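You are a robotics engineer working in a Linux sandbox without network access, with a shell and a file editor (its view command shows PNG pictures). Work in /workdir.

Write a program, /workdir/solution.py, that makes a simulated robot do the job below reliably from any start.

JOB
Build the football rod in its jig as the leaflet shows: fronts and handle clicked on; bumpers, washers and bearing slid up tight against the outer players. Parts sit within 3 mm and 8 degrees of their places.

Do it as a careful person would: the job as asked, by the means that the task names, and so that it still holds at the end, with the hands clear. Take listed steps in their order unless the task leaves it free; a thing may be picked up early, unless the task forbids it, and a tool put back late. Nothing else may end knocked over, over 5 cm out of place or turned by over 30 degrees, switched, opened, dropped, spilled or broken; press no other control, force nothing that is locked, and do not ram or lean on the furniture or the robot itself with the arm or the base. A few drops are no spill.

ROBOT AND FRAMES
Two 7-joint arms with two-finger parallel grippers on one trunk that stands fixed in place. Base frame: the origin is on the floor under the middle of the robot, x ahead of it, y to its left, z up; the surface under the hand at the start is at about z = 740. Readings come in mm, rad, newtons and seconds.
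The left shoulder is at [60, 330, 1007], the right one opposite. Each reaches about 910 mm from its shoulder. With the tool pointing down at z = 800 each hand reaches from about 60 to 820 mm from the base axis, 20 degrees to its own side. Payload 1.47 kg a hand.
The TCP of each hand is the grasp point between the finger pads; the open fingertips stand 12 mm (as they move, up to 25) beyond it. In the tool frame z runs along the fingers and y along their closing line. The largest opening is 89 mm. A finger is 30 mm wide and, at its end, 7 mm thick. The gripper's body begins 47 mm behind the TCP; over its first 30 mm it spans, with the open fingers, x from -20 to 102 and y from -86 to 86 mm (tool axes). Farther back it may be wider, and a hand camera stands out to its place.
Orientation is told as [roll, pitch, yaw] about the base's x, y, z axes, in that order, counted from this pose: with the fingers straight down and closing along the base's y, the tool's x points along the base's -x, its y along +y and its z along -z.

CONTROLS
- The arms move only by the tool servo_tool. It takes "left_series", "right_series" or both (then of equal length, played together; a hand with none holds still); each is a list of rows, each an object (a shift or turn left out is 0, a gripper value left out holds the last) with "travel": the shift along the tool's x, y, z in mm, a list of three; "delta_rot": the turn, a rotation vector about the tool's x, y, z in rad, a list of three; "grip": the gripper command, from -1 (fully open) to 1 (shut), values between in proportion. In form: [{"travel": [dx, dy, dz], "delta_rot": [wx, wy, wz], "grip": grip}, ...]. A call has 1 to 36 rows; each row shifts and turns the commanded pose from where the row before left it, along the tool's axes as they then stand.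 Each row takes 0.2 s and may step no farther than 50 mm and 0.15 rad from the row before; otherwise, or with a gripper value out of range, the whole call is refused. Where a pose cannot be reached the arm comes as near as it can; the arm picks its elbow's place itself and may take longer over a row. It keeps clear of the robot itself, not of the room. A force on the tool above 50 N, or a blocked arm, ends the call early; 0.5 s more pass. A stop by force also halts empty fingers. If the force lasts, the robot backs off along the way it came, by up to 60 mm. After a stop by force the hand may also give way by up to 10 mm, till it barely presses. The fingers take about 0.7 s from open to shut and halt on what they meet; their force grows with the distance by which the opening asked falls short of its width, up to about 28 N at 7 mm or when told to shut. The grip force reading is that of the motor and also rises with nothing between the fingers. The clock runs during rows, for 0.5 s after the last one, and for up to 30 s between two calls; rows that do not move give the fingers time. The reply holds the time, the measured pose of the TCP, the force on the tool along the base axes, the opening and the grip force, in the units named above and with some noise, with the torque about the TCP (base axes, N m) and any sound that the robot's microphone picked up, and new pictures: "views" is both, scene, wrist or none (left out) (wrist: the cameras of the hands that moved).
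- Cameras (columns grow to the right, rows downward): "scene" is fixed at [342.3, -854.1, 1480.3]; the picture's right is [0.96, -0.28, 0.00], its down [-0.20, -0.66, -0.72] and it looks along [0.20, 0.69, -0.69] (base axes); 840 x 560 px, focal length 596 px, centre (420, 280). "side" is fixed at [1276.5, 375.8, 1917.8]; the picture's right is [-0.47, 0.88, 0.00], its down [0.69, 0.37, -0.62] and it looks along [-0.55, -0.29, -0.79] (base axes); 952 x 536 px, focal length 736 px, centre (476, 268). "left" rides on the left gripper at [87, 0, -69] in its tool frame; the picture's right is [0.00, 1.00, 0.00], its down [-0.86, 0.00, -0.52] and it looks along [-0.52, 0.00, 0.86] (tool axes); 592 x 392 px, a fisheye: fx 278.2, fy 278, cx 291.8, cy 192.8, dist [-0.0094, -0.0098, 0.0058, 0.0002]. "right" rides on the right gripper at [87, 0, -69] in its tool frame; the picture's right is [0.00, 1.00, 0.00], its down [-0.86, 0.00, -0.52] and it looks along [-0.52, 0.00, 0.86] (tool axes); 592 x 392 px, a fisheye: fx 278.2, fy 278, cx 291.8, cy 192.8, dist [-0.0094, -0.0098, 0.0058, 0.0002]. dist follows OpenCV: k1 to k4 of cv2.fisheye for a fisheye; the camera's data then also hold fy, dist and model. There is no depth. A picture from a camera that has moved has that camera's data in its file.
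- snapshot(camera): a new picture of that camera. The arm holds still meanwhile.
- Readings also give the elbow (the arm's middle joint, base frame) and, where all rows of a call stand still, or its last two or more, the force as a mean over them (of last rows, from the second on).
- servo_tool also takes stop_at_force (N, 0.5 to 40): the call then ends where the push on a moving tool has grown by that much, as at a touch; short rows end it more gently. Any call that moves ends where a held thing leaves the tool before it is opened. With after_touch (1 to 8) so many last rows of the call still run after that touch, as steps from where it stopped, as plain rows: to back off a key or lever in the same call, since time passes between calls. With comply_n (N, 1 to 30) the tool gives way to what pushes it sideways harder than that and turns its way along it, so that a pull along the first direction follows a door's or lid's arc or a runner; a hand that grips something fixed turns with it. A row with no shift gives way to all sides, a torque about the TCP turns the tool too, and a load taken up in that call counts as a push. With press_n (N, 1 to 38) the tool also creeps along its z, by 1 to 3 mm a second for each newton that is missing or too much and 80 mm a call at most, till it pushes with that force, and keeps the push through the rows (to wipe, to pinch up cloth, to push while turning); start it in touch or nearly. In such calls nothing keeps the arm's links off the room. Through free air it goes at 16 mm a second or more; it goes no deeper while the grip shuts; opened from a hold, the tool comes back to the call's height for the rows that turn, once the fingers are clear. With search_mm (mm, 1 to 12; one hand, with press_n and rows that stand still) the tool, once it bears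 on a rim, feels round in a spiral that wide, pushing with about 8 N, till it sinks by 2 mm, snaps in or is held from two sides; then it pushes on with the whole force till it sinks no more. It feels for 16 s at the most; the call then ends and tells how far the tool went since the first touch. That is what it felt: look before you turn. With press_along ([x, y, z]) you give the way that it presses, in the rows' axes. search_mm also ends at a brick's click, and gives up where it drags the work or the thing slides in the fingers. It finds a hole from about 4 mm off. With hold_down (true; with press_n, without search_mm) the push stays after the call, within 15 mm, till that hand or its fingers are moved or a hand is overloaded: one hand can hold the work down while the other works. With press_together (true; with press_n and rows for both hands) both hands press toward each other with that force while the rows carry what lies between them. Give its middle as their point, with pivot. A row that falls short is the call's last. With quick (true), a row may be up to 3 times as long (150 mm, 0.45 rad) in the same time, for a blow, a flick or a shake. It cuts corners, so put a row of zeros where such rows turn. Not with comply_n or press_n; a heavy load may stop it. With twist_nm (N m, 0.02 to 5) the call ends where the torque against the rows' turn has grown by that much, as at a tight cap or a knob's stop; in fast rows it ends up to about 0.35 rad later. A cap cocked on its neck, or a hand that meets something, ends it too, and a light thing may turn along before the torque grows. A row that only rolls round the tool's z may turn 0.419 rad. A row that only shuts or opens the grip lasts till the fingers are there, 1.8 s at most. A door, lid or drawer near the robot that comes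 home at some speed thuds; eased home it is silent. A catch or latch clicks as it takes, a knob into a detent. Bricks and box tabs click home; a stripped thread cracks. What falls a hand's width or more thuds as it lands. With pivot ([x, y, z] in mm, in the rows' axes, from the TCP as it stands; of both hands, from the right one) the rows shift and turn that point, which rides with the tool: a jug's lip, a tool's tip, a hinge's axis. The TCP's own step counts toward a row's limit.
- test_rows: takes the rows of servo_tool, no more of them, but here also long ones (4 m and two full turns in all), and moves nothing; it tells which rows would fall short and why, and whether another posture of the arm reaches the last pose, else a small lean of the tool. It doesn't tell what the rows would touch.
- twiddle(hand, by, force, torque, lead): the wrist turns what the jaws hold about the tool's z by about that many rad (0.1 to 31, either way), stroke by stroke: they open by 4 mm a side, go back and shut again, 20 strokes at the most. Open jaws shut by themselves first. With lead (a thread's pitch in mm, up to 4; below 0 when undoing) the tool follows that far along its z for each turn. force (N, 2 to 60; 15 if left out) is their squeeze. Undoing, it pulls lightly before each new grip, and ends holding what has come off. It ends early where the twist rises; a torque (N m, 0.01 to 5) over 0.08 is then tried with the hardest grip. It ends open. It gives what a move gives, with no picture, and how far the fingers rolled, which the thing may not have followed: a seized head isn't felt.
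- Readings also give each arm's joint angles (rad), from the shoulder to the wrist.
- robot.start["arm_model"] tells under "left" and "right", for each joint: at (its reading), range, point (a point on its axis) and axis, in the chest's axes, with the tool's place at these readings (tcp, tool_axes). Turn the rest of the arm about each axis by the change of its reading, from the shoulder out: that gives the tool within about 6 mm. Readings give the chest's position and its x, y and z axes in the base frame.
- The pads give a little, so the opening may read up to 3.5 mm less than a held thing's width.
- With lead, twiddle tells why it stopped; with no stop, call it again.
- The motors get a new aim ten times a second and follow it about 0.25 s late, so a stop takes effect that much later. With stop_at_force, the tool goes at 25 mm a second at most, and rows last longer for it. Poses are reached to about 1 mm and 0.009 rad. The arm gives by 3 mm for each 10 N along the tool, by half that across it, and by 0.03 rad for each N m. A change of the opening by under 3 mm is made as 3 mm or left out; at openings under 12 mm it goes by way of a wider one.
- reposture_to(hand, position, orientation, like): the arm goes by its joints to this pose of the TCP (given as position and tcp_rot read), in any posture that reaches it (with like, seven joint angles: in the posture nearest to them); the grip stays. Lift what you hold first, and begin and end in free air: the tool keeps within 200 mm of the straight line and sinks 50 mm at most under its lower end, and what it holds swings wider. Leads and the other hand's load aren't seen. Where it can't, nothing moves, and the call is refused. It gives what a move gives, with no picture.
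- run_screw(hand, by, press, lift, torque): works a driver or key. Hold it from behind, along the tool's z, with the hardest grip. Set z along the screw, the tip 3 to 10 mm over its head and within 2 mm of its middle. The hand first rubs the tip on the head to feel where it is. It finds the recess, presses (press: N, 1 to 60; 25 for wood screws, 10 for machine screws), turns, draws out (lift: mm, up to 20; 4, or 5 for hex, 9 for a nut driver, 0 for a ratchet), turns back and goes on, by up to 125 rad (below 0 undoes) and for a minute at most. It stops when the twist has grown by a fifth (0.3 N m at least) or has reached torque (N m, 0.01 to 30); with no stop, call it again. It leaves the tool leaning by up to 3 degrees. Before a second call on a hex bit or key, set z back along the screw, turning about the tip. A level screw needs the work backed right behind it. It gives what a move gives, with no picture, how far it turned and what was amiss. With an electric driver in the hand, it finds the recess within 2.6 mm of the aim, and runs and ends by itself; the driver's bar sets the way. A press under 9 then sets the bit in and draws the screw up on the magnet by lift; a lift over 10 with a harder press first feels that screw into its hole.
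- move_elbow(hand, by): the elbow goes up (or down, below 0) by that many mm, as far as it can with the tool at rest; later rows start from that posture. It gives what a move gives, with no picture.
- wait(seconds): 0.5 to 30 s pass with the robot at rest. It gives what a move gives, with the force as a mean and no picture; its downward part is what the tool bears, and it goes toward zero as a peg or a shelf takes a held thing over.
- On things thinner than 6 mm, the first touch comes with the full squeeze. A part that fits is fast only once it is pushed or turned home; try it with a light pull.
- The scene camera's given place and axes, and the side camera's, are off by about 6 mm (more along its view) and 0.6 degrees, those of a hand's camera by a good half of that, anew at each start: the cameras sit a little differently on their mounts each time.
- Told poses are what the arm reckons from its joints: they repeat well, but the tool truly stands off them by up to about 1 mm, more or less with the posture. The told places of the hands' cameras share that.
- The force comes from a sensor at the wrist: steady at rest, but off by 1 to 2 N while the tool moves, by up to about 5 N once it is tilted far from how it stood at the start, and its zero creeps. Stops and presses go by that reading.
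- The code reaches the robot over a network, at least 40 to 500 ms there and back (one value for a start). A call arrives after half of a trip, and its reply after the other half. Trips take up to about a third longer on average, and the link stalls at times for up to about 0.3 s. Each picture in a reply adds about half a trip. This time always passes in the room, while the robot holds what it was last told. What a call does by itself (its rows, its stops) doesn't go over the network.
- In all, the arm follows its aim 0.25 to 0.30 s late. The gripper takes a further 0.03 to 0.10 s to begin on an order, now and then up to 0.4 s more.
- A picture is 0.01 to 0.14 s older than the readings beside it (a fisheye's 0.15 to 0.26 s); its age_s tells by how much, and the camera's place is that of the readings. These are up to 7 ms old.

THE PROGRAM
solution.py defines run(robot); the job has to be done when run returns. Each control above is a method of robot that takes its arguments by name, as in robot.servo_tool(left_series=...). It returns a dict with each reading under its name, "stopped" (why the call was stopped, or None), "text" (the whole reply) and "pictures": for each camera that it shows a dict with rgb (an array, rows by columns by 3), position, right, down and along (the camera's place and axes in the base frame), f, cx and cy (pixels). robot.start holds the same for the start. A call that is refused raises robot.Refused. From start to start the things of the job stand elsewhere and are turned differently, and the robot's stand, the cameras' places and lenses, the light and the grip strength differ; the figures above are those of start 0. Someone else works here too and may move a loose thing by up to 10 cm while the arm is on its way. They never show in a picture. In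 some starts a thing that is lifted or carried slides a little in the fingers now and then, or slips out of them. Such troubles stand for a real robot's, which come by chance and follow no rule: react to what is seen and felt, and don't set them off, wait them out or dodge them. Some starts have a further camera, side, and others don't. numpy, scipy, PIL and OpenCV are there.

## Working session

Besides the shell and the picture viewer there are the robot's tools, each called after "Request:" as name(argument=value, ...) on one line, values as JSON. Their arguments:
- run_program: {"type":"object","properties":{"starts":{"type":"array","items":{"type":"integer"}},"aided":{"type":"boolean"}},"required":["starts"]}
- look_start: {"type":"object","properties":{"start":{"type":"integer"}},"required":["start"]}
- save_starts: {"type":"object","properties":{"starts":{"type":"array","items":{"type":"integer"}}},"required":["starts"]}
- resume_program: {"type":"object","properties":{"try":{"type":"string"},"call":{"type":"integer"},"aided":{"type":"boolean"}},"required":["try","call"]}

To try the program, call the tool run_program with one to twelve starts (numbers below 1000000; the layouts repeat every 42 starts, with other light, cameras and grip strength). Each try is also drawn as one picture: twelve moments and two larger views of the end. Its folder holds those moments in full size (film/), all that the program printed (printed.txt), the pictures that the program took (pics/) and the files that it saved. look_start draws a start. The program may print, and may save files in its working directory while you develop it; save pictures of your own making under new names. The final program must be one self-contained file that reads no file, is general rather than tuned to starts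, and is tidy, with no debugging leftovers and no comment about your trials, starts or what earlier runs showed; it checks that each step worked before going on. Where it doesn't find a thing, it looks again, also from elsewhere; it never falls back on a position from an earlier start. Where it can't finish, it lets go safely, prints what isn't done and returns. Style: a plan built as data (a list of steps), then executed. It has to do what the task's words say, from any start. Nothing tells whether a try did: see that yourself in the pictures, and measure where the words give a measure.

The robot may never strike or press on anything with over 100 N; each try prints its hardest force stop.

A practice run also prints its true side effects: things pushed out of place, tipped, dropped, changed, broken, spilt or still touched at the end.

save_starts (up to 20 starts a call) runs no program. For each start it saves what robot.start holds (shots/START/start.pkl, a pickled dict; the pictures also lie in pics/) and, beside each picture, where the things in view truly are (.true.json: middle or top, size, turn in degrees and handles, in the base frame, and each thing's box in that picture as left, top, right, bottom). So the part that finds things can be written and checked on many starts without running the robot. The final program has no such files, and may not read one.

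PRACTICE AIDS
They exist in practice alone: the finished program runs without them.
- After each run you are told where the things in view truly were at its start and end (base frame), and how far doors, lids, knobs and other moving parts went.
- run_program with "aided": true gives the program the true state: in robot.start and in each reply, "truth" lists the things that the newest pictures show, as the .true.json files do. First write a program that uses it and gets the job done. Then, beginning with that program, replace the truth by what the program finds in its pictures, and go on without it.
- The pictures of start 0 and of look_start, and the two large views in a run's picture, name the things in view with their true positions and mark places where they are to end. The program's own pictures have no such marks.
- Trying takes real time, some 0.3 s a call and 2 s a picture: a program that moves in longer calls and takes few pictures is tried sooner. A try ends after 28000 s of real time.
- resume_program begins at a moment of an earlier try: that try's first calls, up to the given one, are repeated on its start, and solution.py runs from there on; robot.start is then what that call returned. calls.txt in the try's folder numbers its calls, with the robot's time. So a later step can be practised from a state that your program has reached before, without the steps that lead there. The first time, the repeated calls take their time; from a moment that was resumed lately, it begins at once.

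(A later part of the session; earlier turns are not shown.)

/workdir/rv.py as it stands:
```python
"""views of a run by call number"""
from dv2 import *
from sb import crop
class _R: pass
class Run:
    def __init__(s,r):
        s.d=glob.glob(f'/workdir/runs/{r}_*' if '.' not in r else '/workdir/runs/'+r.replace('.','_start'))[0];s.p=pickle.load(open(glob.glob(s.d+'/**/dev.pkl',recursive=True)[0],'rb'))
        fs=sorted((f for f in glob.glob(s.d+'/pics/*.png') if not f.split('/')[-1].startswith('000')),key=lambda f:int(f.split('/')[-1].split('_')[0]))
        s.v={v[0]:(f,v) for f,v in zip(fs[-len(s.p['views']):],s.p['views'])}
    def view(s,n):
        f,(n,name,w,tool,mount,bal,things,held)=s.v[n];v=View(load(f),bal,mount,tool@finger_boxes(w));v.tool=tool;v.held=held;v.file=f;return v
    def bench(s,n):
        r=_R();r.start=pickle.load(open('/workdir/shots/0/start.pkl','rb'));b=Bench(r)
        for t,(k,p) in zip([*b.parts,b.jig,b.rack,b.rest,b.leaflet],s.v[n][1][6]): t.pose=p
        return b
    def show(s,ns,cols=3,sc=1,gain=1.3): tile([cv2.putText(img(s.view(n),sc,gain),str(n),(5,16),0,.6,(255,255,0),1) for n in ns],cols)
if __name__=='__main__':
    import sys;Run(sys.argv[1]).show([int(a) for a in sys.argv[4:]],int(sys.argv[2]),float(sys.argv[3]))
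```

```bash
cd /workdir; ls; wc -l src/*.py; grep -n "def gap_of" -A75 src/*.py | cut -d- -f3- | head -130
```

```text
ba.py
devlog.py
dv.py
dv2.py
e1.py
e2.py
e3.py
e4.py
ed.py
fake.py
kin.py
lg.sh
lib0.py
m1.py
m10.py
m11.py
m12.py
m13.py
m14.py
m15.py
m16.py
m17.py
m18.py
m19.py
m2.py
m20.py
m21.py
m22.py
m23.py
m24.py
m25.py
m26.py
m27.py
m28.py
m29.py
m3.py
m30.py
m31.py
m32.py
m33.py
m34.py
m35.py
m36.py
m37.py
m38.py
m39.py
m4.py
m40.py
m41.py
m42.py
m43.py
m44.py
m45.py
m46.py
m47.py
m48.py
m49.py
m5.py
m50.py
m51.py
m52.py
m52b.py
m53.py
m54.py
m55.py
m56.py
m57.py
m58.py
m59.py
m6.py
m60.py
m61.py
m62.py
m63.py
m64.py
m65.py
m66.py
m67.py
m68.py
m69.py
m7.py
m8.py
m9.py
mk.sh
mkdev.py
mont.py
pics
pr.py
pr2.py
runs
rv.py
sb.py
shots
solution.py
src
st.py
start0
t1.py
t2.py
t3.py
t4.py
t5.py
t6.py
t7.py
tc.py
tmp
wrap.py
x_drop.py
x_fault.py
x_rod.py
   172 src/10_geometry.py
   122 src/15_things.py
   300 src/20_vision.py
   235 src/30_hands.py
   440 src/40_bench.py
   333 src/50_grasps.py
   508 src/60_steps.py
    73 src/70_plan.py
  2183 total
src/60_steps.py:458:def gap_of(bench, thing, side):
    """Looks down at a fitting on the rod and returns how far it is from its place. It may sit cocked on the tip."""
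    rod, kind = bench.rod, thing.kind
    out, seat = out_of(rod.pose, side, thing.pose), seat_of(kind, side)
    for yaws in ((np.pi, 0), (0, np.pi)):
        view = look_at(bench, thing.pose[:3, 3], 150, yaws, hands=[bench.hand(side)])
        if out < seat + 20 and kind is not HANDLE and not in_nest(bench, view, side):
            raise Trouble("the players do not lie in their nests")
        seen = bench.drift(view) @ rod.pose
        near, anywhere = ([on_rod(seen, side, at) for at in outs]
                          for outs in (out + 1.5 * np.arange(-1, 4), np.arange(seat, ROD_END + kind.half_length, 4)))
        cocked = [on_rod(seen, side, ROD_END - deep) @ pose(turn=tilt * X) @ pose(-kind.half_length * Y)
                  for tilt, deep in product((-0.4, 0, 0.4), (3, 9))]
        square, tilted = (1, 2, 0.5, 0.02, 0, 0.02), (1, 2, 2.5, 0.1, 0, 0.1)
        for starts, sigma, radii, least in ((near, square, (3, 2, 2), 0.6), (anywhere, square, (6, 3, 2), 0.6),
                                            (cocked, tilted, (8, 6, 3, 2), 0.72),
                                            (near, square, (6, 3, 2), 0.55 if kind is WASHER else 0.48)):
            fit = best_fit([view], kind.solids, starts, sigma, radii, bench.boxes(*bench.fittings))
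            if fit.agreement > least:
                out = out_of(seen, side, fit.pose) + (starts is cocked) * kind.radius * abs(fit.pose[2, 1])
                thing.pose = on_rod(rod.pose, side, out)
                return out - seat
    thing.loose = True
    search(bench, thing, thing.pose)
    raise Trouble(f"the {kind.name} is not on the rod")


def threaded(bench, kind, side):
    """The fitting of that kind that is on that end of the rod, or None."""
    return next((thing for thing in bench.fittings
                 if thing.kind is kind and not thing.loose and out_of(bench.rod.pose, side, thing.pose) > 0), None)


def fit_ring(bench, kind, side):
    thing = threaded(bench, kind, side) or thread(bench, kind, side)
    for allowed in (1.5, 1.8, 2.3):
        if gap_of(bench, thing, side) < allowed:
            return
        shove(bench, thing, side)
    raise Trouble(f"the {kind.name} does not go up tight")


def click_handle(bench):
    snaps = bench.rig.snaps
    handle = threaded(bench, HANDLE, -1) or thread(bench, HANDLE, -1)
    for _ in range(3):
        if bench.rig.snaps == snaps:
            gap_of(bench, handle, -1)
            shove(bench, handle, -1)
    if bench.rig.snaps == snaps:
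        raise Trouble("the handle did not click")
```

```bash
cd /workdir; cat m69.py; cat mkdev.py
```

```text
"""gap_of and fit_rod, new against logged"""
from rv import *
import dv2,re,sys,multiprocessing as mp
bf=dv2.best_fit
def job(d):
    r=d.split('/')[-1].replace('_start','.');R=Run(r);log=open(d+'/dev.log').read();row=[];rods=[]
    for part in log.split('STEP ')[1:]:
        k=int(part.split()[0])
        if k<13: continue
        kind,side={13:(BUMPER,1),14:(BUMPER,-1),15:(WASHER,1),16:(WASHER,-1),17:(BEARING,-1),18:(HANDLE,-1),19:(BEARING,-1),20:(WASHER,1)}[k]
        for n,g in re.findall(r'look #(\d+) \w+ by look_at/gap_of(?:(?!look #).)*?gap_of: (\S+)',part,re.S):
            n=int(n);b=R.bench(n);v=R.view(n);seen=b.drift(v)@b.rod.pose;seat=seat_of(kind,side)
            t=min((t for t in b.fittings if t.kind is kind and t.pose is not None),key=lambda t:distance(t.pose,on_rod(seen,side,seat+float(g))))
            A=[]
            def spy(*a): f=bf(*a);A.append(f.agreement);return f
            dv2.look_at=lambda *a,**k:v;dv2.best_fit=spy;dv2.search=lambda *a:None
            try: new=dv2.gap_of(b,t,side)
            except Exception as e: new=np.nan
            dv2.best_fit=bf
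            row.append((r[1:],k,n,float(g),round(new,1),round(A[-1],2),len(A)))
        for n,a,x in re.findall(r'look #(\d+) \w+ by (?:shove|look_at_load)(?:(?!look #).)*?fit rod in fit_rod a=([\d.]+).*?at \[\s*(\S+)',part,re.S):
            n=int(n);b=R.bench(n);v=R.view(n)
            if v.held is None: y=apply(inverse(b.rod.pose),v.tool[:3,3])[1]-side*(kind.half_length+19);sg=(2,0,.5,0,0,.003)
            else: y=side*ROD_END;sg=(2,2,.5,0,0,.003)
            f=fit_rod(b,v,b.rod.pose,y,sg);rods.append((r[1:],k,n,float(a),round(f.agreement,2),round(f.pose[0,3]-float(x),1)))
    return row,rods
if __name__=='__main__':
    cv2.setNumThreads(1)
    with mp.Pool(2) as p: res=p.map(job,sorted(glob.glob('/workdir/runs/028_*')+glob.glob('/workdir/runs/032_*')),1)
    G=sum((a for a,b in res),[]);Ro=sum((b for a,b in res),[])
    print(len(G),len(Ro))
    for g in G:
        if not abs(g[3]-g[4])<.5 or g[5]<.68: print('gap',*g)
    for x in Ro:
        if abs(x[5])>.6: print('rod',*x)
"""mkdev.py [stop=N] [resume=run:step] [extra=file]: builds a logging solution.py"""
import sys,glob,pickle
s=''.join(open(f).read() for f in sorted(glob.glob('/workdir/src/[0-9]*.py')))+open('/workdir/devlog.py').read()
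for a in sys.argv[1:]:
    k,v=a.split('=')
    if k=='stop': s+=f'_STOP={v}\n'
    if k=='extra': s+=open(v).read()
    if k=='resume':
        r,i=v.split(':');d=glob.glob('/workdir/runs/'+r.replace('.','_start') if '.' in r else f'/workdir/runs/{r}_*')[0];st=pickle.load(open(glob.glob(d+'/**/dev.pkl',recursive=True)[0],'rb'))['states'][int(i)]
        s+=f'_RESUME=({i},{st!r})\n';print('resume',d,'call',st[0])
open('/workdir/solution.py','w').write(s);compile(s,'s','exec')
```

```bash
cd /workdir; cat src/10_geometry.py src/15_things.py src/20_vision.py
```

```text
"""Builds the three-man football rod in its jig."""
import time
from collections import namedtuple
from contextlib import suppress
from functools import lru_cache
from itertools import product

import cv2
import numpy as np
from scipy.sparse import csr_matrix
from scipy.sparse.csgraph import dijkstra
from scipy.spatial import ConvexHull
from scipy.spatial.transform import Rotation

# ---------------------------------------------------------------- poses

X, Y, Z = np.eye(3)
TOOL_DOWN = np.diag([-1.0, 1.0, -1.0, 1.0])


def unit(v):
    return v / np.maximum(np.linalg.norm(v, axis=-1, keepdims=True), 1e-9)


def wrap(angle):
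    return (angle + np.pi) % (2 * np.pi) - np.pi


def pose(shift=(0, 0, 0), turn=(0, 0, 0)):
    """A 4 x 4 pose from a shift and a rotation vector."""
    T = np.eye(4)
    T[:3, :3] = cv2.Rodrigues(np.array(turn, float))[0]
    T[:3, 3] = shift
    return T


def flat_pose(x, y, z, yaw):
    return pose((x, y, z), (0, 0, yaw))


def inverse(T):
    U = np.eye(4)
    U[:3, :3] = T[:3, :3].T
    U[:3, 3] = -T[:3, :3].T @ T[:3, 3]
    return U


def apply(T, points):
    return np.asarray(points, float) @ T[:3, :3].T + T[:3, 3]


def shifted(T, by):
    """The pose moved by a vector of the base frame."""
    return pose(by) @ T


def turn_of(T):
    return Rotation.from_matrix(T[:3, :3]).as_rotvec()


def yaw_of(T):
    return np.arctan2(T[1, 0], T[0, 0])


def distance(A, B):
    return np.linalg.norm(A[:3, 3] - B[:3, 3])


def angle_between(A, B):
    return np.linalg.norm(turn_of(inverse(A) @ B))


def backed(T, by):
    """The tool pose drawn back along its fingers."""
    return T @ pose((0, 0, -by))


def heading(angle):
    return np.array([np.cos(angle), np.sin(angle), 0.0])


# ---------------------------------------------------------------- shapes

class Solid:
    """A convex piece of a thing. One without a colour only hides others."""

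    def __init__(self, points, colour=None):
        hull = ConvexHull(points)
        self.colour = colour
        self.points = hull.points[hull.vertices]
        self.planes = np.unique(hull.equations.round(6), axis=0)
        ends, normals = [], []
        for face, others in enumerate(hull.neighbors):
            for corner, other in enumerate(others):
                pair = hull.equations[[face, other], :3]
                if other > face and pair[0] @ pair[1] < 0.99999:
                    ends.append(hull.points[np.delete(hull.simplices[face], corner)])
                    normals.append(pair)
        self.ends, self.normals = np.array(ends), np.array(normals)

    def outline(self, eye, spacing):
        """Points on the outline as seen from eye, with tangents and outward normals."""
        facing = np.einsum("eki,ei->ek", self.normals, eye - self.ends[:, 0]) > 0
        rim = facing[:, 0] != facing[:, 1]
        a, b = self.ends[rim, 0], self.ends[rim, 1]
        sight = unit((a + b) / 2 - eye)
        length = np.linalg.norm(np.cross(b - a, sight), axis=1)
        total = np.cumsum(length)
        at = np.arange(spacing / 2, length.sum(), spacing)
        edge = np.searchsorted(total, at)
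        points = b[edge] + (a - b)[edge] * ((total[edge] - at) / length[edge])[:, None]
        tangents = unit(b - a)[edge]
        normals = unit(np.cross(tangents, points - eye))
        normals *= np.sign(np.sum(normals * self.normals[rim].sum(1)[edge], 1))[:, None]
        return points, tangents, normals

    def entry(self, eye, points):
        """Where the rays from eye through the points enter (1 is at the point; inf is a miss)."""
        rate = (points - eye) @ self.planes[:, :3].T
        rate[np.abs(rate) < 1e-9] = 1e-9
        t = -(self.planes[:, :3] @ eye + self.planes[:, 3]) / rate
        enter = np.where(rate < 0, t, 0).max(1)
        leave = np.where(rate > 0, t, np.inf).min(1)
        return np.where(enter < leave, enter, np.inf)


def corners(xs, ys, zs):
    return np.array([(x, y, z) for x in xs for y in ys for z in zs], float)


def block(xs, ys, zs, colour=None):
    return Solid(corners(xs, ys, zs), colour)


def pillow(xs, half_width, zs, radius, colour):
    """A block with rounded edges and corners."""
    angles = np.linspace(0, np.pi / 2, 4)
    cuts = [radius * (1 - np.array([np.cos(a) * np.cos(b), np.sin(a) * np.cos(b), np.sin(b)]))
            for a in angles for b in angles]
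    return Solid(np.vstack([corners((xs[0] + x, xs[1] - x), (y - half_width, half_width - y), (zs[0] + z, zs[1] - z))
                            for x, y, z in cuts]), colour)


def lathe(profile, colour=None, sides=32):
    """A round piece about the y axis; the profile is (y, radius)."""
    a = np.arange(sides) * 2 * np.pi / sides
    return Solid(np.vstack([np.c_[r * np.cos(a), np.full(sides, y), r * np.sin(a)] for y, r in profile]), colour)


def box(xs, ys, zs):
    """A box as a matrix of half edges and middle, so that a pose can be multiplied onto it."""
    spans = np.array([xs, ys, zs], float)
    B = np.diag([*np.abs(np.diff(spans)[:, 0]) / 2, 1.0])
    B[:3, 3] = spans.mean(1)
    return B


def box_corners(boxes):
    return np.vstack([apply(B, corners((-1, 1), (-1, 1), (-1, 1))) for B in boxes])


def clearance(boxes, others, far=40.0):
    """The smallest gap between two sets of boxes (below 0 where they overlap), up to far."""
    apart = boxes[:, None, :3, 3] - others[None, :, :3, 3]
    spans = np.abs(boxes[:, None, :3, :3]).sum(-1) + np.abs(others[None, :, :3, :3]).sum(-1)
    i, j = np.nonzero(np.all(np.abs(apart) < spans + far, axis=-1))
    if not len(i):
        return far
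    a, b = boxes[i, :3, :3].swapaxes(1, 2), others[j, :3, :3].swapaxes(1, 2)
    axes = unit(np.concatenate([a, b, np.cross(a[:, :, None], b[:, None]).reshape(-1, 9, 3)], axis=1))
    gaps = np.abs(axes @ apart[i, j, :, None])[..., 0] - np.abs(axes @ np.concatenate([a, b], 1).swapaxes(1, 2)).sum(-1)
    return min(far, np.where(np.abs(axes).sum(-1) > 0.5, gaps, -np.inf).max(1).min())


# ---------------------------------------------------------------- the things of the job (mm)
# The jig's frame lies on the table under the middle nest: x toward the heads, y to the rod's short end.
# A player's frame lies under its middle, x toward the head. Round things have their axis along y.

TABLE = 740.0
TABLE_EDGE = 195.0
PLATE = 12.0
BED = 42.0
RIM = 50.7
NESTS = (185.0, 0.0, -185.0)
HALF = 14.0
TORSO = 17.0
GROOVE = 13.6
ROD_RADIUS = 8.0
ROD_END = 370.0
ROD_SHIFT = -110.5
ROD_ON_REST = 32.0
SLEEVE = 60.0
RACK_FLOOR = 8.0


class Kind:
    """What a thing looks like (solids) and what room it takes (boxes)."""

    def __init__(self, name, solids, boxes, radius=None, half_length=None):
        self.name, self.solids, self.boxes = name, solids, np.array(boxes)
        self.radius, self.half_length = radius, half_length


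def jig_kind():
    solids = [block((-78, 78), (-224, 224), (0, PLATE))]
    boxes = [box((-78, 78), (-224, 224), (0, PLATE))]
    for y in NESTS:
        for end, start in ((1, 38.3), (-1, 42.3)):
            walls = [((end * start, end * 68.7), (y + side * 11.8, y + side * 19.8), (BED, RIM)) for side in (-1, 1)]
            walls.append(((end * 60.6, end * 68.7), (y - 13, y + 13), (BED, RIM)))
            post = ((end * start, end * 68.7), (y - 19.8, y + 19.8), (0, BED))
            solids += [block(*wall, "blue") for wall in walls] + [block(*post)]
            boxes += [box(*piece) for piece in walls + [post]]
        solids.append(block((-43, 39), (y - 14, y + 14), (0, BED)))
        boxes.append(box((-43, 39), (y - 14, y + 14), (0, BED)))
    return Kind("jig", solids, boxes)


def player_kind(name):
    """A back lies with its parting face up, a front with it down."""
    def height(h):
        return h if name == "front" else HALF - h

    pieces = [((-60, -45.9), 11.0, HALF, 2.5, "black"), ((-47.5, -26), 9.1, 8.6, 2.2, "orange"),
              ((-29.5, -8), 13.0, 13.0, 3.1, "white"), ((-9.6, 32.9), TORSO, HALF, 3.5, "orange")]
    solids = [pillow(xs, half, sorted((height(0), height(h))), r, colour) for xs, half, h, r, colour in pieces]
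    boxes = [box(xs, (-half, half), (height(0), height(h))) for xs, half, h, _, _ in pieces]
    head = [(47.9 + 12 * np.cos(a) * np.cos(b), 11.8 * np.sin(a) * np.cos(b), height(1.2 + 12.8 * np.sin(b)))
            for a in np.arange(32) * np.pi / 16 for b in np.linspace(0, np.pi / 2, 7)]
    solids.append(Solid(np.array(head), "tan"))
    solids.append(block((32.8, 39), (-5.9, 5.9), (height(0), height(3)), None if name == "front" else "tan"))
    solids.append(block((GROOVE - 8, GROOVE + 8), (-17.6, 17.6), (height(-0.2), height(6))))
    boxes.append(box((33, 60), (-11.8, 11.8), (0, HALF)))
    if name == "front":
        solids += [block((-5.2, 29.2), (side * 4.95, side * 9.05), (HALF - 1, HALF + 0.1), "white") for side in (-1, 1)]
    return Kind(name, solids, boxes)


def round_kind(name, profiles, colour, bore, bore_colour, open_ends=(-1, 1)):
    half = max(y for profile in profiles for y, _ in profile)
    radius = round(max(r for profile in profiles for _, r in profile))
    solids = [lathe(profile, colour) for profile in profiles]
    solids += [lathe([(end * half, bore), (end * (half + 0.1), bore)], bore_colour) for end in open_ends]
    return Kind(name, solids, round_boxes(radius, -half, half), radius, half)


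def round_boxes(radius, start, end):
    wide, narrow = (-radius, radius), (-0.42 * radius, 0.42 * radius)
    return [pose(turn=(0, angle, 0)) @ box(wide, (start, end), narrow) for angle in np.arange(4) * np.pi / 4]


def spool(half, flange, radius, waist, chamfer):
    return [[(end * (half - flange), radius), (end * (half - chamfer), radius), (end * half, radius - chamfer)]
            for end in (-1, 1)] + [[(1 - half, waist), (half - 1, waist)]]


JIG = jig_kind()
BACK, FRONT = player_kind("back"), player_kind("front")
BUMPER = round_kind("bumper", spool(12.5, 8, 14.9, 13.7, 1.4), "rubber", 8.7, None)
WASHER = round_kind("washer", [[(-2, 15.75), (2, 15.75)]], "pale", 9.1, "hole")
BEARING = round_kind("bearing", spool(16.5, 4.6, 18.7, 17.1, 0.5), "pale", 8.1, "hole")
HANDLE = round_kind("handle", [[(55, 14), (53, 16), (50, 16.2), (43, 15.3)],
                               [(46, 14.4), (20, 15.9), (-10, 15.9), (-38, 15.7), (-46, 15.1), (-52, 12.3), (-55, 4)]],
                    "brown", 7.9, "black", (1,))
ROD = Kind("rod", [lathe([(SLEEVE - ROD_END, 7.8), (ROD_END - 2.5, 7.8), (ROD_END, 6.2)], "metal"),
                   lathe([(2.5 - ROD_END, 8), (SLEEVE - ROD_END, 8)], "black"),
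                   lathe([(-ROD_END, 6.2), (2.5 - ROD_END, 7.8)], "metal")],
           round_boxes(ROD_RADIUS, -ROD_END, ROD_END), ROD_RADIUS, ROD_END)
REST = Kind("rest", [block((-20, 20), (-250, 250), (0, 8), "wood")],
            [box((-20, 20), (-250, 250), (0, 8)), *(box((-20, 20), (y - 12, y + 12), (0, 33)) for y in (-230, 230))])
RACK = Kind("rack", [block((-20, 20), (-210, 210), (0, RACK_FLOOR), "wood")],
            [box((-20, 20), (-210, 210), (0, RACK_FLOOR)),
             *(box((-18, 18), (y - 7.5, y + 7.5), (0, 18)) for y in (190, 25)),
             *(box((-17, 17), (y - half, y + half), (0, 13.5))
               for y, half in ((140, 12), (75, 12), (-30, 16), (-145, 52)))])
LEAFLET = Kind("leaflet", [],
               [pose((36, 0, 0), (0, 0.66, 0)) @ box((0, 40), (-240, 240), (z, z + 34)) for z in range(0, 340, 34)])
TABLE_BOX = box((0, 1200), (-900, 900), (TABLE - 100, TABLE))
RACK_SEATS = [(kind, pose((0, y, RACK_FLOOR + kind.radius)))
              for kind, y in ((WASHER, 190), (BUMPER, 140), (BUMPER, 75), (WASHER, 25), (BEARING, -30), (HANDLE, -145))]
ROD_IN_JIG = pose((GROOVE, ROD_SHIFT, BED + HALF))
HOLES = [y - ROD_SHIFT for y in NESTS]


def composite(parts):
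    """The solids of several (kind, pose) as those of one thing."""
    return [Solid(apply(T, solid.points), solid.colour) for kind, T in parts for solid in kind.solids]


FULL_RACK = composite([(RACK, np.eye(4)), *RACK_SEATS])
ROD_WITH_REST = composite([(REST, pose((0, 0, -ROD_ON_REST))), (ROD, np.eye(4))])
SLEEVE_END = [lathe([(2.5 - SLEEVE / 2, 8), (SLEEVE / 2, 8)], "black"),
              lathe([(SLEEVE / 2, 7.8), (SLEEVE, 7.8)], "metal"), lathe([(SLEEVE, 7.8), (ROD_END, 7.8)])]
GLEAM = [lathe([(200, 6.5), (ROD_END - 1, 6.5)], "light"), lathe([(0, 7.8), (200, 7.8)])]


# ---------------------------------------------------------------- pictures

def white_balance(picture):
    """The colour of the picture's nearly neutral parts, which are mostly the table."""
    rgb = np.asarray(picture["rgb"], np.float32)[::4, ::4].reshape(-1, 3)
    red, _, blue = rgb.T
    neutral = rgb[(rgb.min(1) > 15) & (rgb.max(1) < 245) & (red < 1.6 * blue) & (red > 0.8 * blue)]
    return np.median(neutral / neutral.mean(1, keepdims=True), axis=0) if len(neutral) else np.ones(3, np.float32)


class View:
    """A picture with its lens, the pose of its camera and the boxes of the robot that hide parts of it."""

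    def __init__(self, picture, balance, mount=np.eye(4), blockers=()):
        self.rgb = cv2.GaussianBlur(np.asarray(picture["rgb"], np.float32) / balance, (0, 0), 0.7)
        self.focal = np.array([picture["f"], picture.get("fy", picture["f"])])
        self.centre = np.array([picture["cx"], picture["cy"]])
        self.dist = picture["dist"] if picture.get("model") == "fisheye" else None
        turn = Rotation.from_matrix(np.c_[picture["right"], picture["down"], picture["along"]])
        self.told = pose(picture["position"], turn.as_rotvec())
        self.pose = self.told @ mount
        self.blockers = list(blockers)

    @property
    def eye(self):
        return self.pose[:3, 3]

    def lens(self, q):
        """Pixels of points in the camera's frame."""
        if self.dist is None:
            return self.centre + self.focal * q[..., :2] / np.maximum(q[..., 2:], 1.0)
        r = np.maximum(np.hypot(q[..., 0], q[..., 1]), 1e-9)
        angle = np.arctan2(r, q[..., 2])
        bend = 1 + sum(k * angle ** (2 * i + 2) for i, k in enumerate(self.dist))
        return self.centre + self.focal * q[..., :2] * (angle * bend / r)[..., None]

    def pixels(self, points):
        return self.lens(apply(inverse(self.pose), points))

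    def shows(self, pixels, margin=2):
        size = np.array(self.rgb.shape[1::-1])
        inside = np.all((pixels > margin) & (pixels < size - 1 - margin), axis=-1)
        if self.dist is not None:
            inside &= np.linalg.norm((pixels - self.centre) / self.focal, axis=-1) < 1.03 - margin / self.focal[0]
        return inside

    def sample(self, pixels):
        grid = np.asarray(pixels, np.float32).reshape(len(pixels), -1, 2)
        colours = cv2.remap(self.rgb, grid, None, cv2.INTER_CUBIC, borderMode=cv2.BORDER_REPLICATE)
        return np.maximum(colours, 0).reshape(np.shape(pixels)[:-1] + (3,))

    def hidden(self, points, others=()):
        """Which points of the base frame lie behind the robot's boxes or the other boxes."""
        boxes = np.array([*self.blockers, *others]).reshape(-1, 4, 4)
        back = np.linalg.inv(boxes)
        eye = (back[:, :3, :3] @ self.eye + back[:, :3, 3])[:, None]
        rate = (points - self.eye) @ back[:, :3, :3].swapaxes(1, 2) + 1e-12
        near, far = (-np.sign(rate) - eye) / rate, (np.sign(rate) - eye) / rate
        return np.any((near.max(-1) < np.minimum(far.min(-1), 1)) & (near.max(-1) > 0), axis=0)


def likeness(rgb, colour):
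    """A number that is higher on the named colour than on what lies round it."""
    r, g, b = np.moveaxis(rgb, -1, 0)
    total = r + g + b + 25
    light, red, yellow = np.log(total), (r - g) / total, (g - b) / total
    warmth = red + yellow
    return {"blue": lambda: -3 * warmth,
            "orange": lambda: 3 * red,
            "tan": lambda: 0.4 * light - 5 * np.abs(warmth - 0.12),
            "wood": lambda: -4 * np.abs(warmth - 0.17),
            "white": lambda: light - 3 * np.abs(warmth),
            "black": lambda: -light - 2 * np.abs(warmth),
            "light": lambda: light,
            "warm": lambda: 4 * warmth}[colour]()


def membership(rgb, colour):
    """1 on what is brown, dark grey rubber or else pale (light grey or white), and 0 on other colours."""
    r, g, b = np.moveaxis(rgb, -1, 0)
    total = r + g + b + 25
    red, yellow = (r - g) / total, (g - b) / total
    if colour == "brown":
        limits = [(red - 0.035) / 0.03, (0.2 - red) / 0.04, (red - yellow + 0.03) / 0.03]
    elif colour == "rubber":
        limits = [(0.09 - np.abs(red + yellow)) / 0.04, (120 - total) / 30]
    else:
        limits = 2 * [(0.17 - np.abs(red + yellow - 0.03)) / 0.06, (total - 60) / 50]
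    return np.clip(limits, 0, 1).prod(0)


def contrast(inside, outside, colour):
    """How much an edge looks like the border of that colour.

    Glossy and pale things, and holes in them, may be lighter or darker than what is round them,
    and so may rubber in the shade."""
    if colour not in ("metal", "brown", "pale", "hole", "rubber"):
        return likeness(inside, colour) - likeness(outside, colour)
    change = np.hypot(contrast(inside, outside, "light"), contrast(inside, outside, "warm"))
    if colour == "metal":
        return change
    change = np.minimum(1.6 * change, 1) * membership(outside if colour == "hole" else inside, colour)
    return np.maximum(change, contrast(inside, outside, "black")) if colour == "rubber" else change


def model_edges(view, solids, T, others=(), spacing=3.0):
    """Visible outline points of a model at pose T, in the model's frame, with tangents, normals and colours."""
    eye = apply(inverse(T), view.eye)
    found = []
    for solid in solids:
        if solid.colour:
            per_pixel = np.linalg.norm(np.clip(eye, solid.points.min(0), solid.points.max(0)) - eye) / view.focal[0]
            points, tangents, normals = solid.outline(eye, spacing * per_pixel)
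            found.append((points, tangents, normals, np.full(len(points), solid.colour, object)))
    points, tangents, normals, colours = (np.concatenate(part) for part in zip(*found))
    keep = view.shows(view.pixels(apply(T, points)), 4)
    points, tangents, normals, colours = points[keep], tangents[keep], normals[keep], colours[keep]
    reach = np.linalg.norm(points - eye, axis=1)
    probes = points + np.array([-1.5, -0.3, 0.3, 2.0])[:, None, None] * normals * (reach / view.focal[0])[:, None]
    entries = np.array([solid.entry(eye, probes.reshape(-1, 3)) for solid in solids]).reshape(len(solids), 4, -1)
    depth = (entries.min(0) - 1) * reach
    same = np.isfinite(depth) & (np.array([solid.colour for solid in solids], object)[entries.argmin(0)] == colours)
    keep = same[:2].all(0) & (~same[2:] & (depth[2:] > -3)).all(0)
    keep &= ~view.hidden(apply(T, probes[::3].reshape(-1, 3)), others).reshape(2, -1).any(0)
    return points[keep], tangents[keep], normals[keep], colours[keep]


def match_edges(view, edges, T, radius):
    """Looks across each outline point for its edge: model points, pixels, normals and weights."""
    points, tangents, normals, colours = edges
    at = view.pixels(apply(T, points))
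    along = unit(view.pixels(apply(T, points + 0.1 * tangents)) - at)
    across = along[:, ::-1] * (1, -1)
    across *= np.sign(np.sum(across * (view.pixels(apply(T, points + 0.1 * normals)) - at), 1))[:, None]
    offsets = np.arange(-radius - 2, radius + 2.01, 0.5)
    line = at[:, None] + offsets[:, None] * across[:, None]
    rgb = sum(view.sample(line + side * along[:, None]) for side in (-1, 0, 1)) / 3
    drop = np.zeros((len(points), len(offsets) - 6))
    for colour in set(colours):
        these = colours == colour
        drop[these] = np.clip(contrast(rgb[these, :-6], rgb[these, 6:], colour), 0, 1)
    slope = np.linalg.norm(rgb[:, 2:-4] - rgb[:, 4:-2], axis=-1)
    offsets = offsets[3:-3]
    peak = (slope[:, 1:-1] >= slope[:, :-2]) & (slope[:, 1:-1] > slope[:, 2:])
    score = peak * (drop * np.sqrt(slope))[:, 1:-1] * np.exp(-0.7 * (offsets[1:-1] / radius) ** 2)
    best, rows = score.argmax(1) + 1, np.arange(len(points))
    before, top, after = (slope[rows, best + i] for i in (-1, 0, 1))
    offset = offsets[best] + np.clip(0.25 * (after - before) / np.maximum(2 * top - before - after, 1e-6), -0.3, 0.3)
    weight = np.clip((drop[rows, best] - 0.06) / 0.3, 0, 1) * np.clip(top / 5, 0, 1) * (score.max(1) > 0)
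    return points, at + offset[:, None] * across, across, weight


class Fit:
    """Fits a model's outline to pictures.

    place(x, view) gives the model's pose in the camera's frame for the parameters x, which start
    at zero and are expected within sigma. agreement is the share of the outline that was found;
    in all_round every direction of the outline counts alike, so that a straight edge earns little."""

    def __init__(self, views, solids, place, sigma, radii=(8, 5, 3, 2), others=()):
        sigma = np.asarray(sigma, float)
        x = np.zeros(len(sigma))
        self.x, self.agreement, self.all_round, self.count = x, 0.0, 0.0, 0
        for radius in radii:
            matches = []
            for view in views:
                T = view.pose @ place(x, view)
                edges = model_edges(view, solids, T, others)
                if len(edges[0]):
                    matches.append((view, *match_edges(view, edges, T, radius)))
            if not matches:
                return
            weight = np.concatenate([match[4] for match in matches])

            def misses(x):
                return np.concatenate([np.sum((view.lens(apply(place(x, view), points)) - pixels) * across, 1)
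                                       for view, points, pixels, across, _ in matches])

            miss = misses(x)
            slopes = np.array([(misses(x + 1e-3 * s) - miss) * 1e3 for s in np.diag(sigma)]).T
            for scale in radius * np.array([0.6, 0.4, 0.25, 0.25]):
                w = 0.5 * weight / (1 + (miss / scale) ** 2) ** 2
                normal = slopes.T @ (w[:, None] * slopes) + np.eye(len(x))
                x = x - sigma * np.linalg.solve(normal, slopes.T @ (w * miss) + x / sigma)
                miss = misses(x)
        self.matches, self.miss = matches, miss
        self.x, self.count = x, len(weight)
        found = ((weight > 0.2) & (np.abs(miss) < 1.2)) * min(self.count / 25, 1)
        rarity = np.concatenate([1 / np.sum(np.clip(match[3] @ match[3].T, 0, 1) ** 8, 1) for match in matches])
        self.agreement, self.all_round = found.mean(), np.average(found, weights=rarity)


def fit_pose(views, solids, T, sigma, radii=(8, 5, 3, 2), others=(), frame=None):
    """Fits a model near the pose T. sigma holds shifts along and turns about the axes of frame (or of T)."""
    middle = T if frame is None else frame
    local = inverse(middle) @ T
    fit = Fit(views, solids, lambda x, view: inverse(view.pose) @ middle @ pose(x[:3], x[3:]) @ local,
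              np.maximum(sigma, 1e-6), radii, others)
    fit.pose = middle @ pose(fit.x[:3], fit.x[3:]) @ local
    return fit


def best_fit(views, solids, starts, *arguments):
    """The best of the fits from one pose or several."""
    return max((fit_pose(views, solids, T, *arguments) for T in np.reshape(starts, (-1, 4, 4))),
               key=lambda fit: fit.agreement)


class Scan:
    """Searches a picture for a model's outline on a map of the level at the given height.

    What lies behind the masks (boxes) counts as unseen."""

    PITCH, CELL, WAYS = 1.5, 48, 16

    def __init__(self, view, middle, reach, height, size, masks=()):
        self.view, self.height, self.maps = view, height, {}
        self.border = int(1.3 * size / self.PITCH) + 30
        self.cells = np.ceil(2 * np.array(reach) / self.PITCH / self.CELL).astype(int)
        shape = self.cells * self.CELL + 2 * self.border
        self.origin = np.array(middle[:2]) - shape * self.PITCH / 2
        grid = np.moveaxis(np.indices(shape), 0, -1) * self.PITCH + self.origin
        pixels = view.pixels(np.dstack([grid, np.full(shape, height)]))
        self.rgb, self.seen = cv2.GaussianBlur(view.sample(pixels), (0, 0), 0.6), view.shows(pixels).astype(np.uint8)
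        for mask in (*masks, *view.blockers):
            points = box_corners([mask])
            if points[:, 2].max() < view.eye[2] - 10:
                cv2.fillConvexPoly(self.seen, cv2.convexHull(self.on_map(points)[:, ::-1].astype(np.int32)), 0)

    def edge_map(self, colour, way):
        if (colour, way) not in self.maps:
            step = 1.6 * np.array([np.sin(2 * np.pi * way / self.WAYS), np.cos(2 * np.pi * way / self.WAYS)])
            outside, inside = (cv2.warpAffine(self.rgb, np.c_[np.eye(2), s], self.rgb.shape[1::-1])
                               for s in (-step, step))
            strength = np.clip((contrast(inside, outside, colour) - 0.05) / 0.25, 0, 1).astype(np.float32) * self.seen
            spread = cv2.GaussianBlur(cv2.dilate(strength, np.ones((2, 2))), (0, 0), 0.8)
            self.maps[colour, way] = spread.astype(np.float16)
        return self.maps[colour, way]

    def on_map(self, points):
        eye = self.view.eye
        level = eye + (points - eye) * ((self.height - eye[2]) / (points[:, 2] - eye[2]))[:, None]
        return (level[:, :2] - self.origin) / self.PITCH

    def run(self, solids, stances, colour=None):
        """The best (score, pose) of each cell that shows the colour. Stances are poses over the origin."""
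        found, half = [], self.CELL // 2
        for cell in np.ndindex(*self.cells):
            i, j = self.border + half + self.CELL * np.array(cell)
            window = np.s_[i - half - 6:i + half + 6, j - half - 6:j + half + 6]
            if np.sum(self.seen[window] * (likeness(self.rgb[window], colour) > 0.5 if colour else 1)) >= 25:
                place = (*(self.origin + self.PITCH * np.array([i, j])), 0)
                results = [self.try_stance(solids, shifted(T, place)) for T in stances]
                found.append(max(results, key=lambda result: result[0]))
        return sorted(found, key=lambda result: -result[0])

    def try_stance(self, solids, T):
        points, tangents, normals, colours = model_edges(self.view, solids, T, spacing=5.0)
        at = self.on_map(apply(T, points))
        across = (self.on_map(apply(T, points + tangents)) - at)[:, ::-1] * (1, -1)
        across *= np.sign(np.sum(across * (self.on_map(apply(T, points + normals)) - at), 1))[:, None]
        ways = np.round(np.arctan2(across[:, 1], across[:, 0]) * self.WAYS / (2 * np.pi)).astype(int) % self.WAYS
        total = np.zeros((self.CELL, self.CELL), np.float32)
        for (i, j), colour, way in zip(np.round(at).astype(int) - self.CELL // 2, colours, ways):
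            window = self.edge_map(colour, way)[max(i, 0):i + self.CELL, max(j, 0):j + self.CELL]
            if window.shape == total.shape:
                total += window
        best = np.array(np.unravel_index(total.argmax(), total.shape)) - self.CELL // 2
        return total.max() / max(len(points) + 5, 20), shifted(T, (*(self.PITCH * best), 0))


def striped(view, T):
    """Whether the player at T shows the stripes of a front."""
    along, across = np.meshgrid(np.arange(-2, 27, 2.0), np.arange(-11, 11.1, 1.0))
    chest = view.sample(view.pixels(apply(T, np.dstack([along, across, np.full_like(along, HALF)]))))
    orange = np.median(likeness(chest, "orange"), axis=1)
    return max(orange[:8].min(), orange[-8:].min()) < 0.55 * orange[9:14].mean()


def find_hole(view, rod, y, reach=10.0):
    """How clearly a hole shows near y on the rod, how far along from y it is, and how far it is rolled from the top.

    The reflections on the rod run along it, so only the rim of a hole changes the picture along the rod."""
    step, radius = 0.25, 2.7
    eye = apply(inverse(rod), view.eye)
    rolls = np.arctan2(eye[0], eye[2]) + np.arange(-1.2, 1.2, step / ROD_RADIUS)
    shifts = np.arange(-reach - 5, reach + 5, step)
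    roll, shift = np.meshgrid(rolls, shifts)
    surface = np.dstack([ROD_RADIUS * np.sin(roll), y + shift, ROD_RADIUS * np.cos(roll)])
    skin = view.sample(view.pixels(apply(rod, surface)))
    change = np.zeros(roll.shape, np.float32)
    change[2:-2] = np.tanh(contrast(skin[4:], skin[:-4], "metal") / 0.35)
    across, along = step * (np.indices((33, 33))[::-1] - 16)
    off = np.hypot(ROD_RADIUS * np.sin(across / ROD_RADIUS), along)
    rim = np.exp(-((off - radius) / 0.4) ** 2) * np.abs(along)
    score = cv2.filter2D(change - np.median(change, axis=0), -1, rim / rim.sum(), borderType=cv2.BORDER_CONSTANT)
    i, j = np.unravel_index(score.argmax(), score.shape)
    return score[i, j], shifts[i], rolls[j]
```

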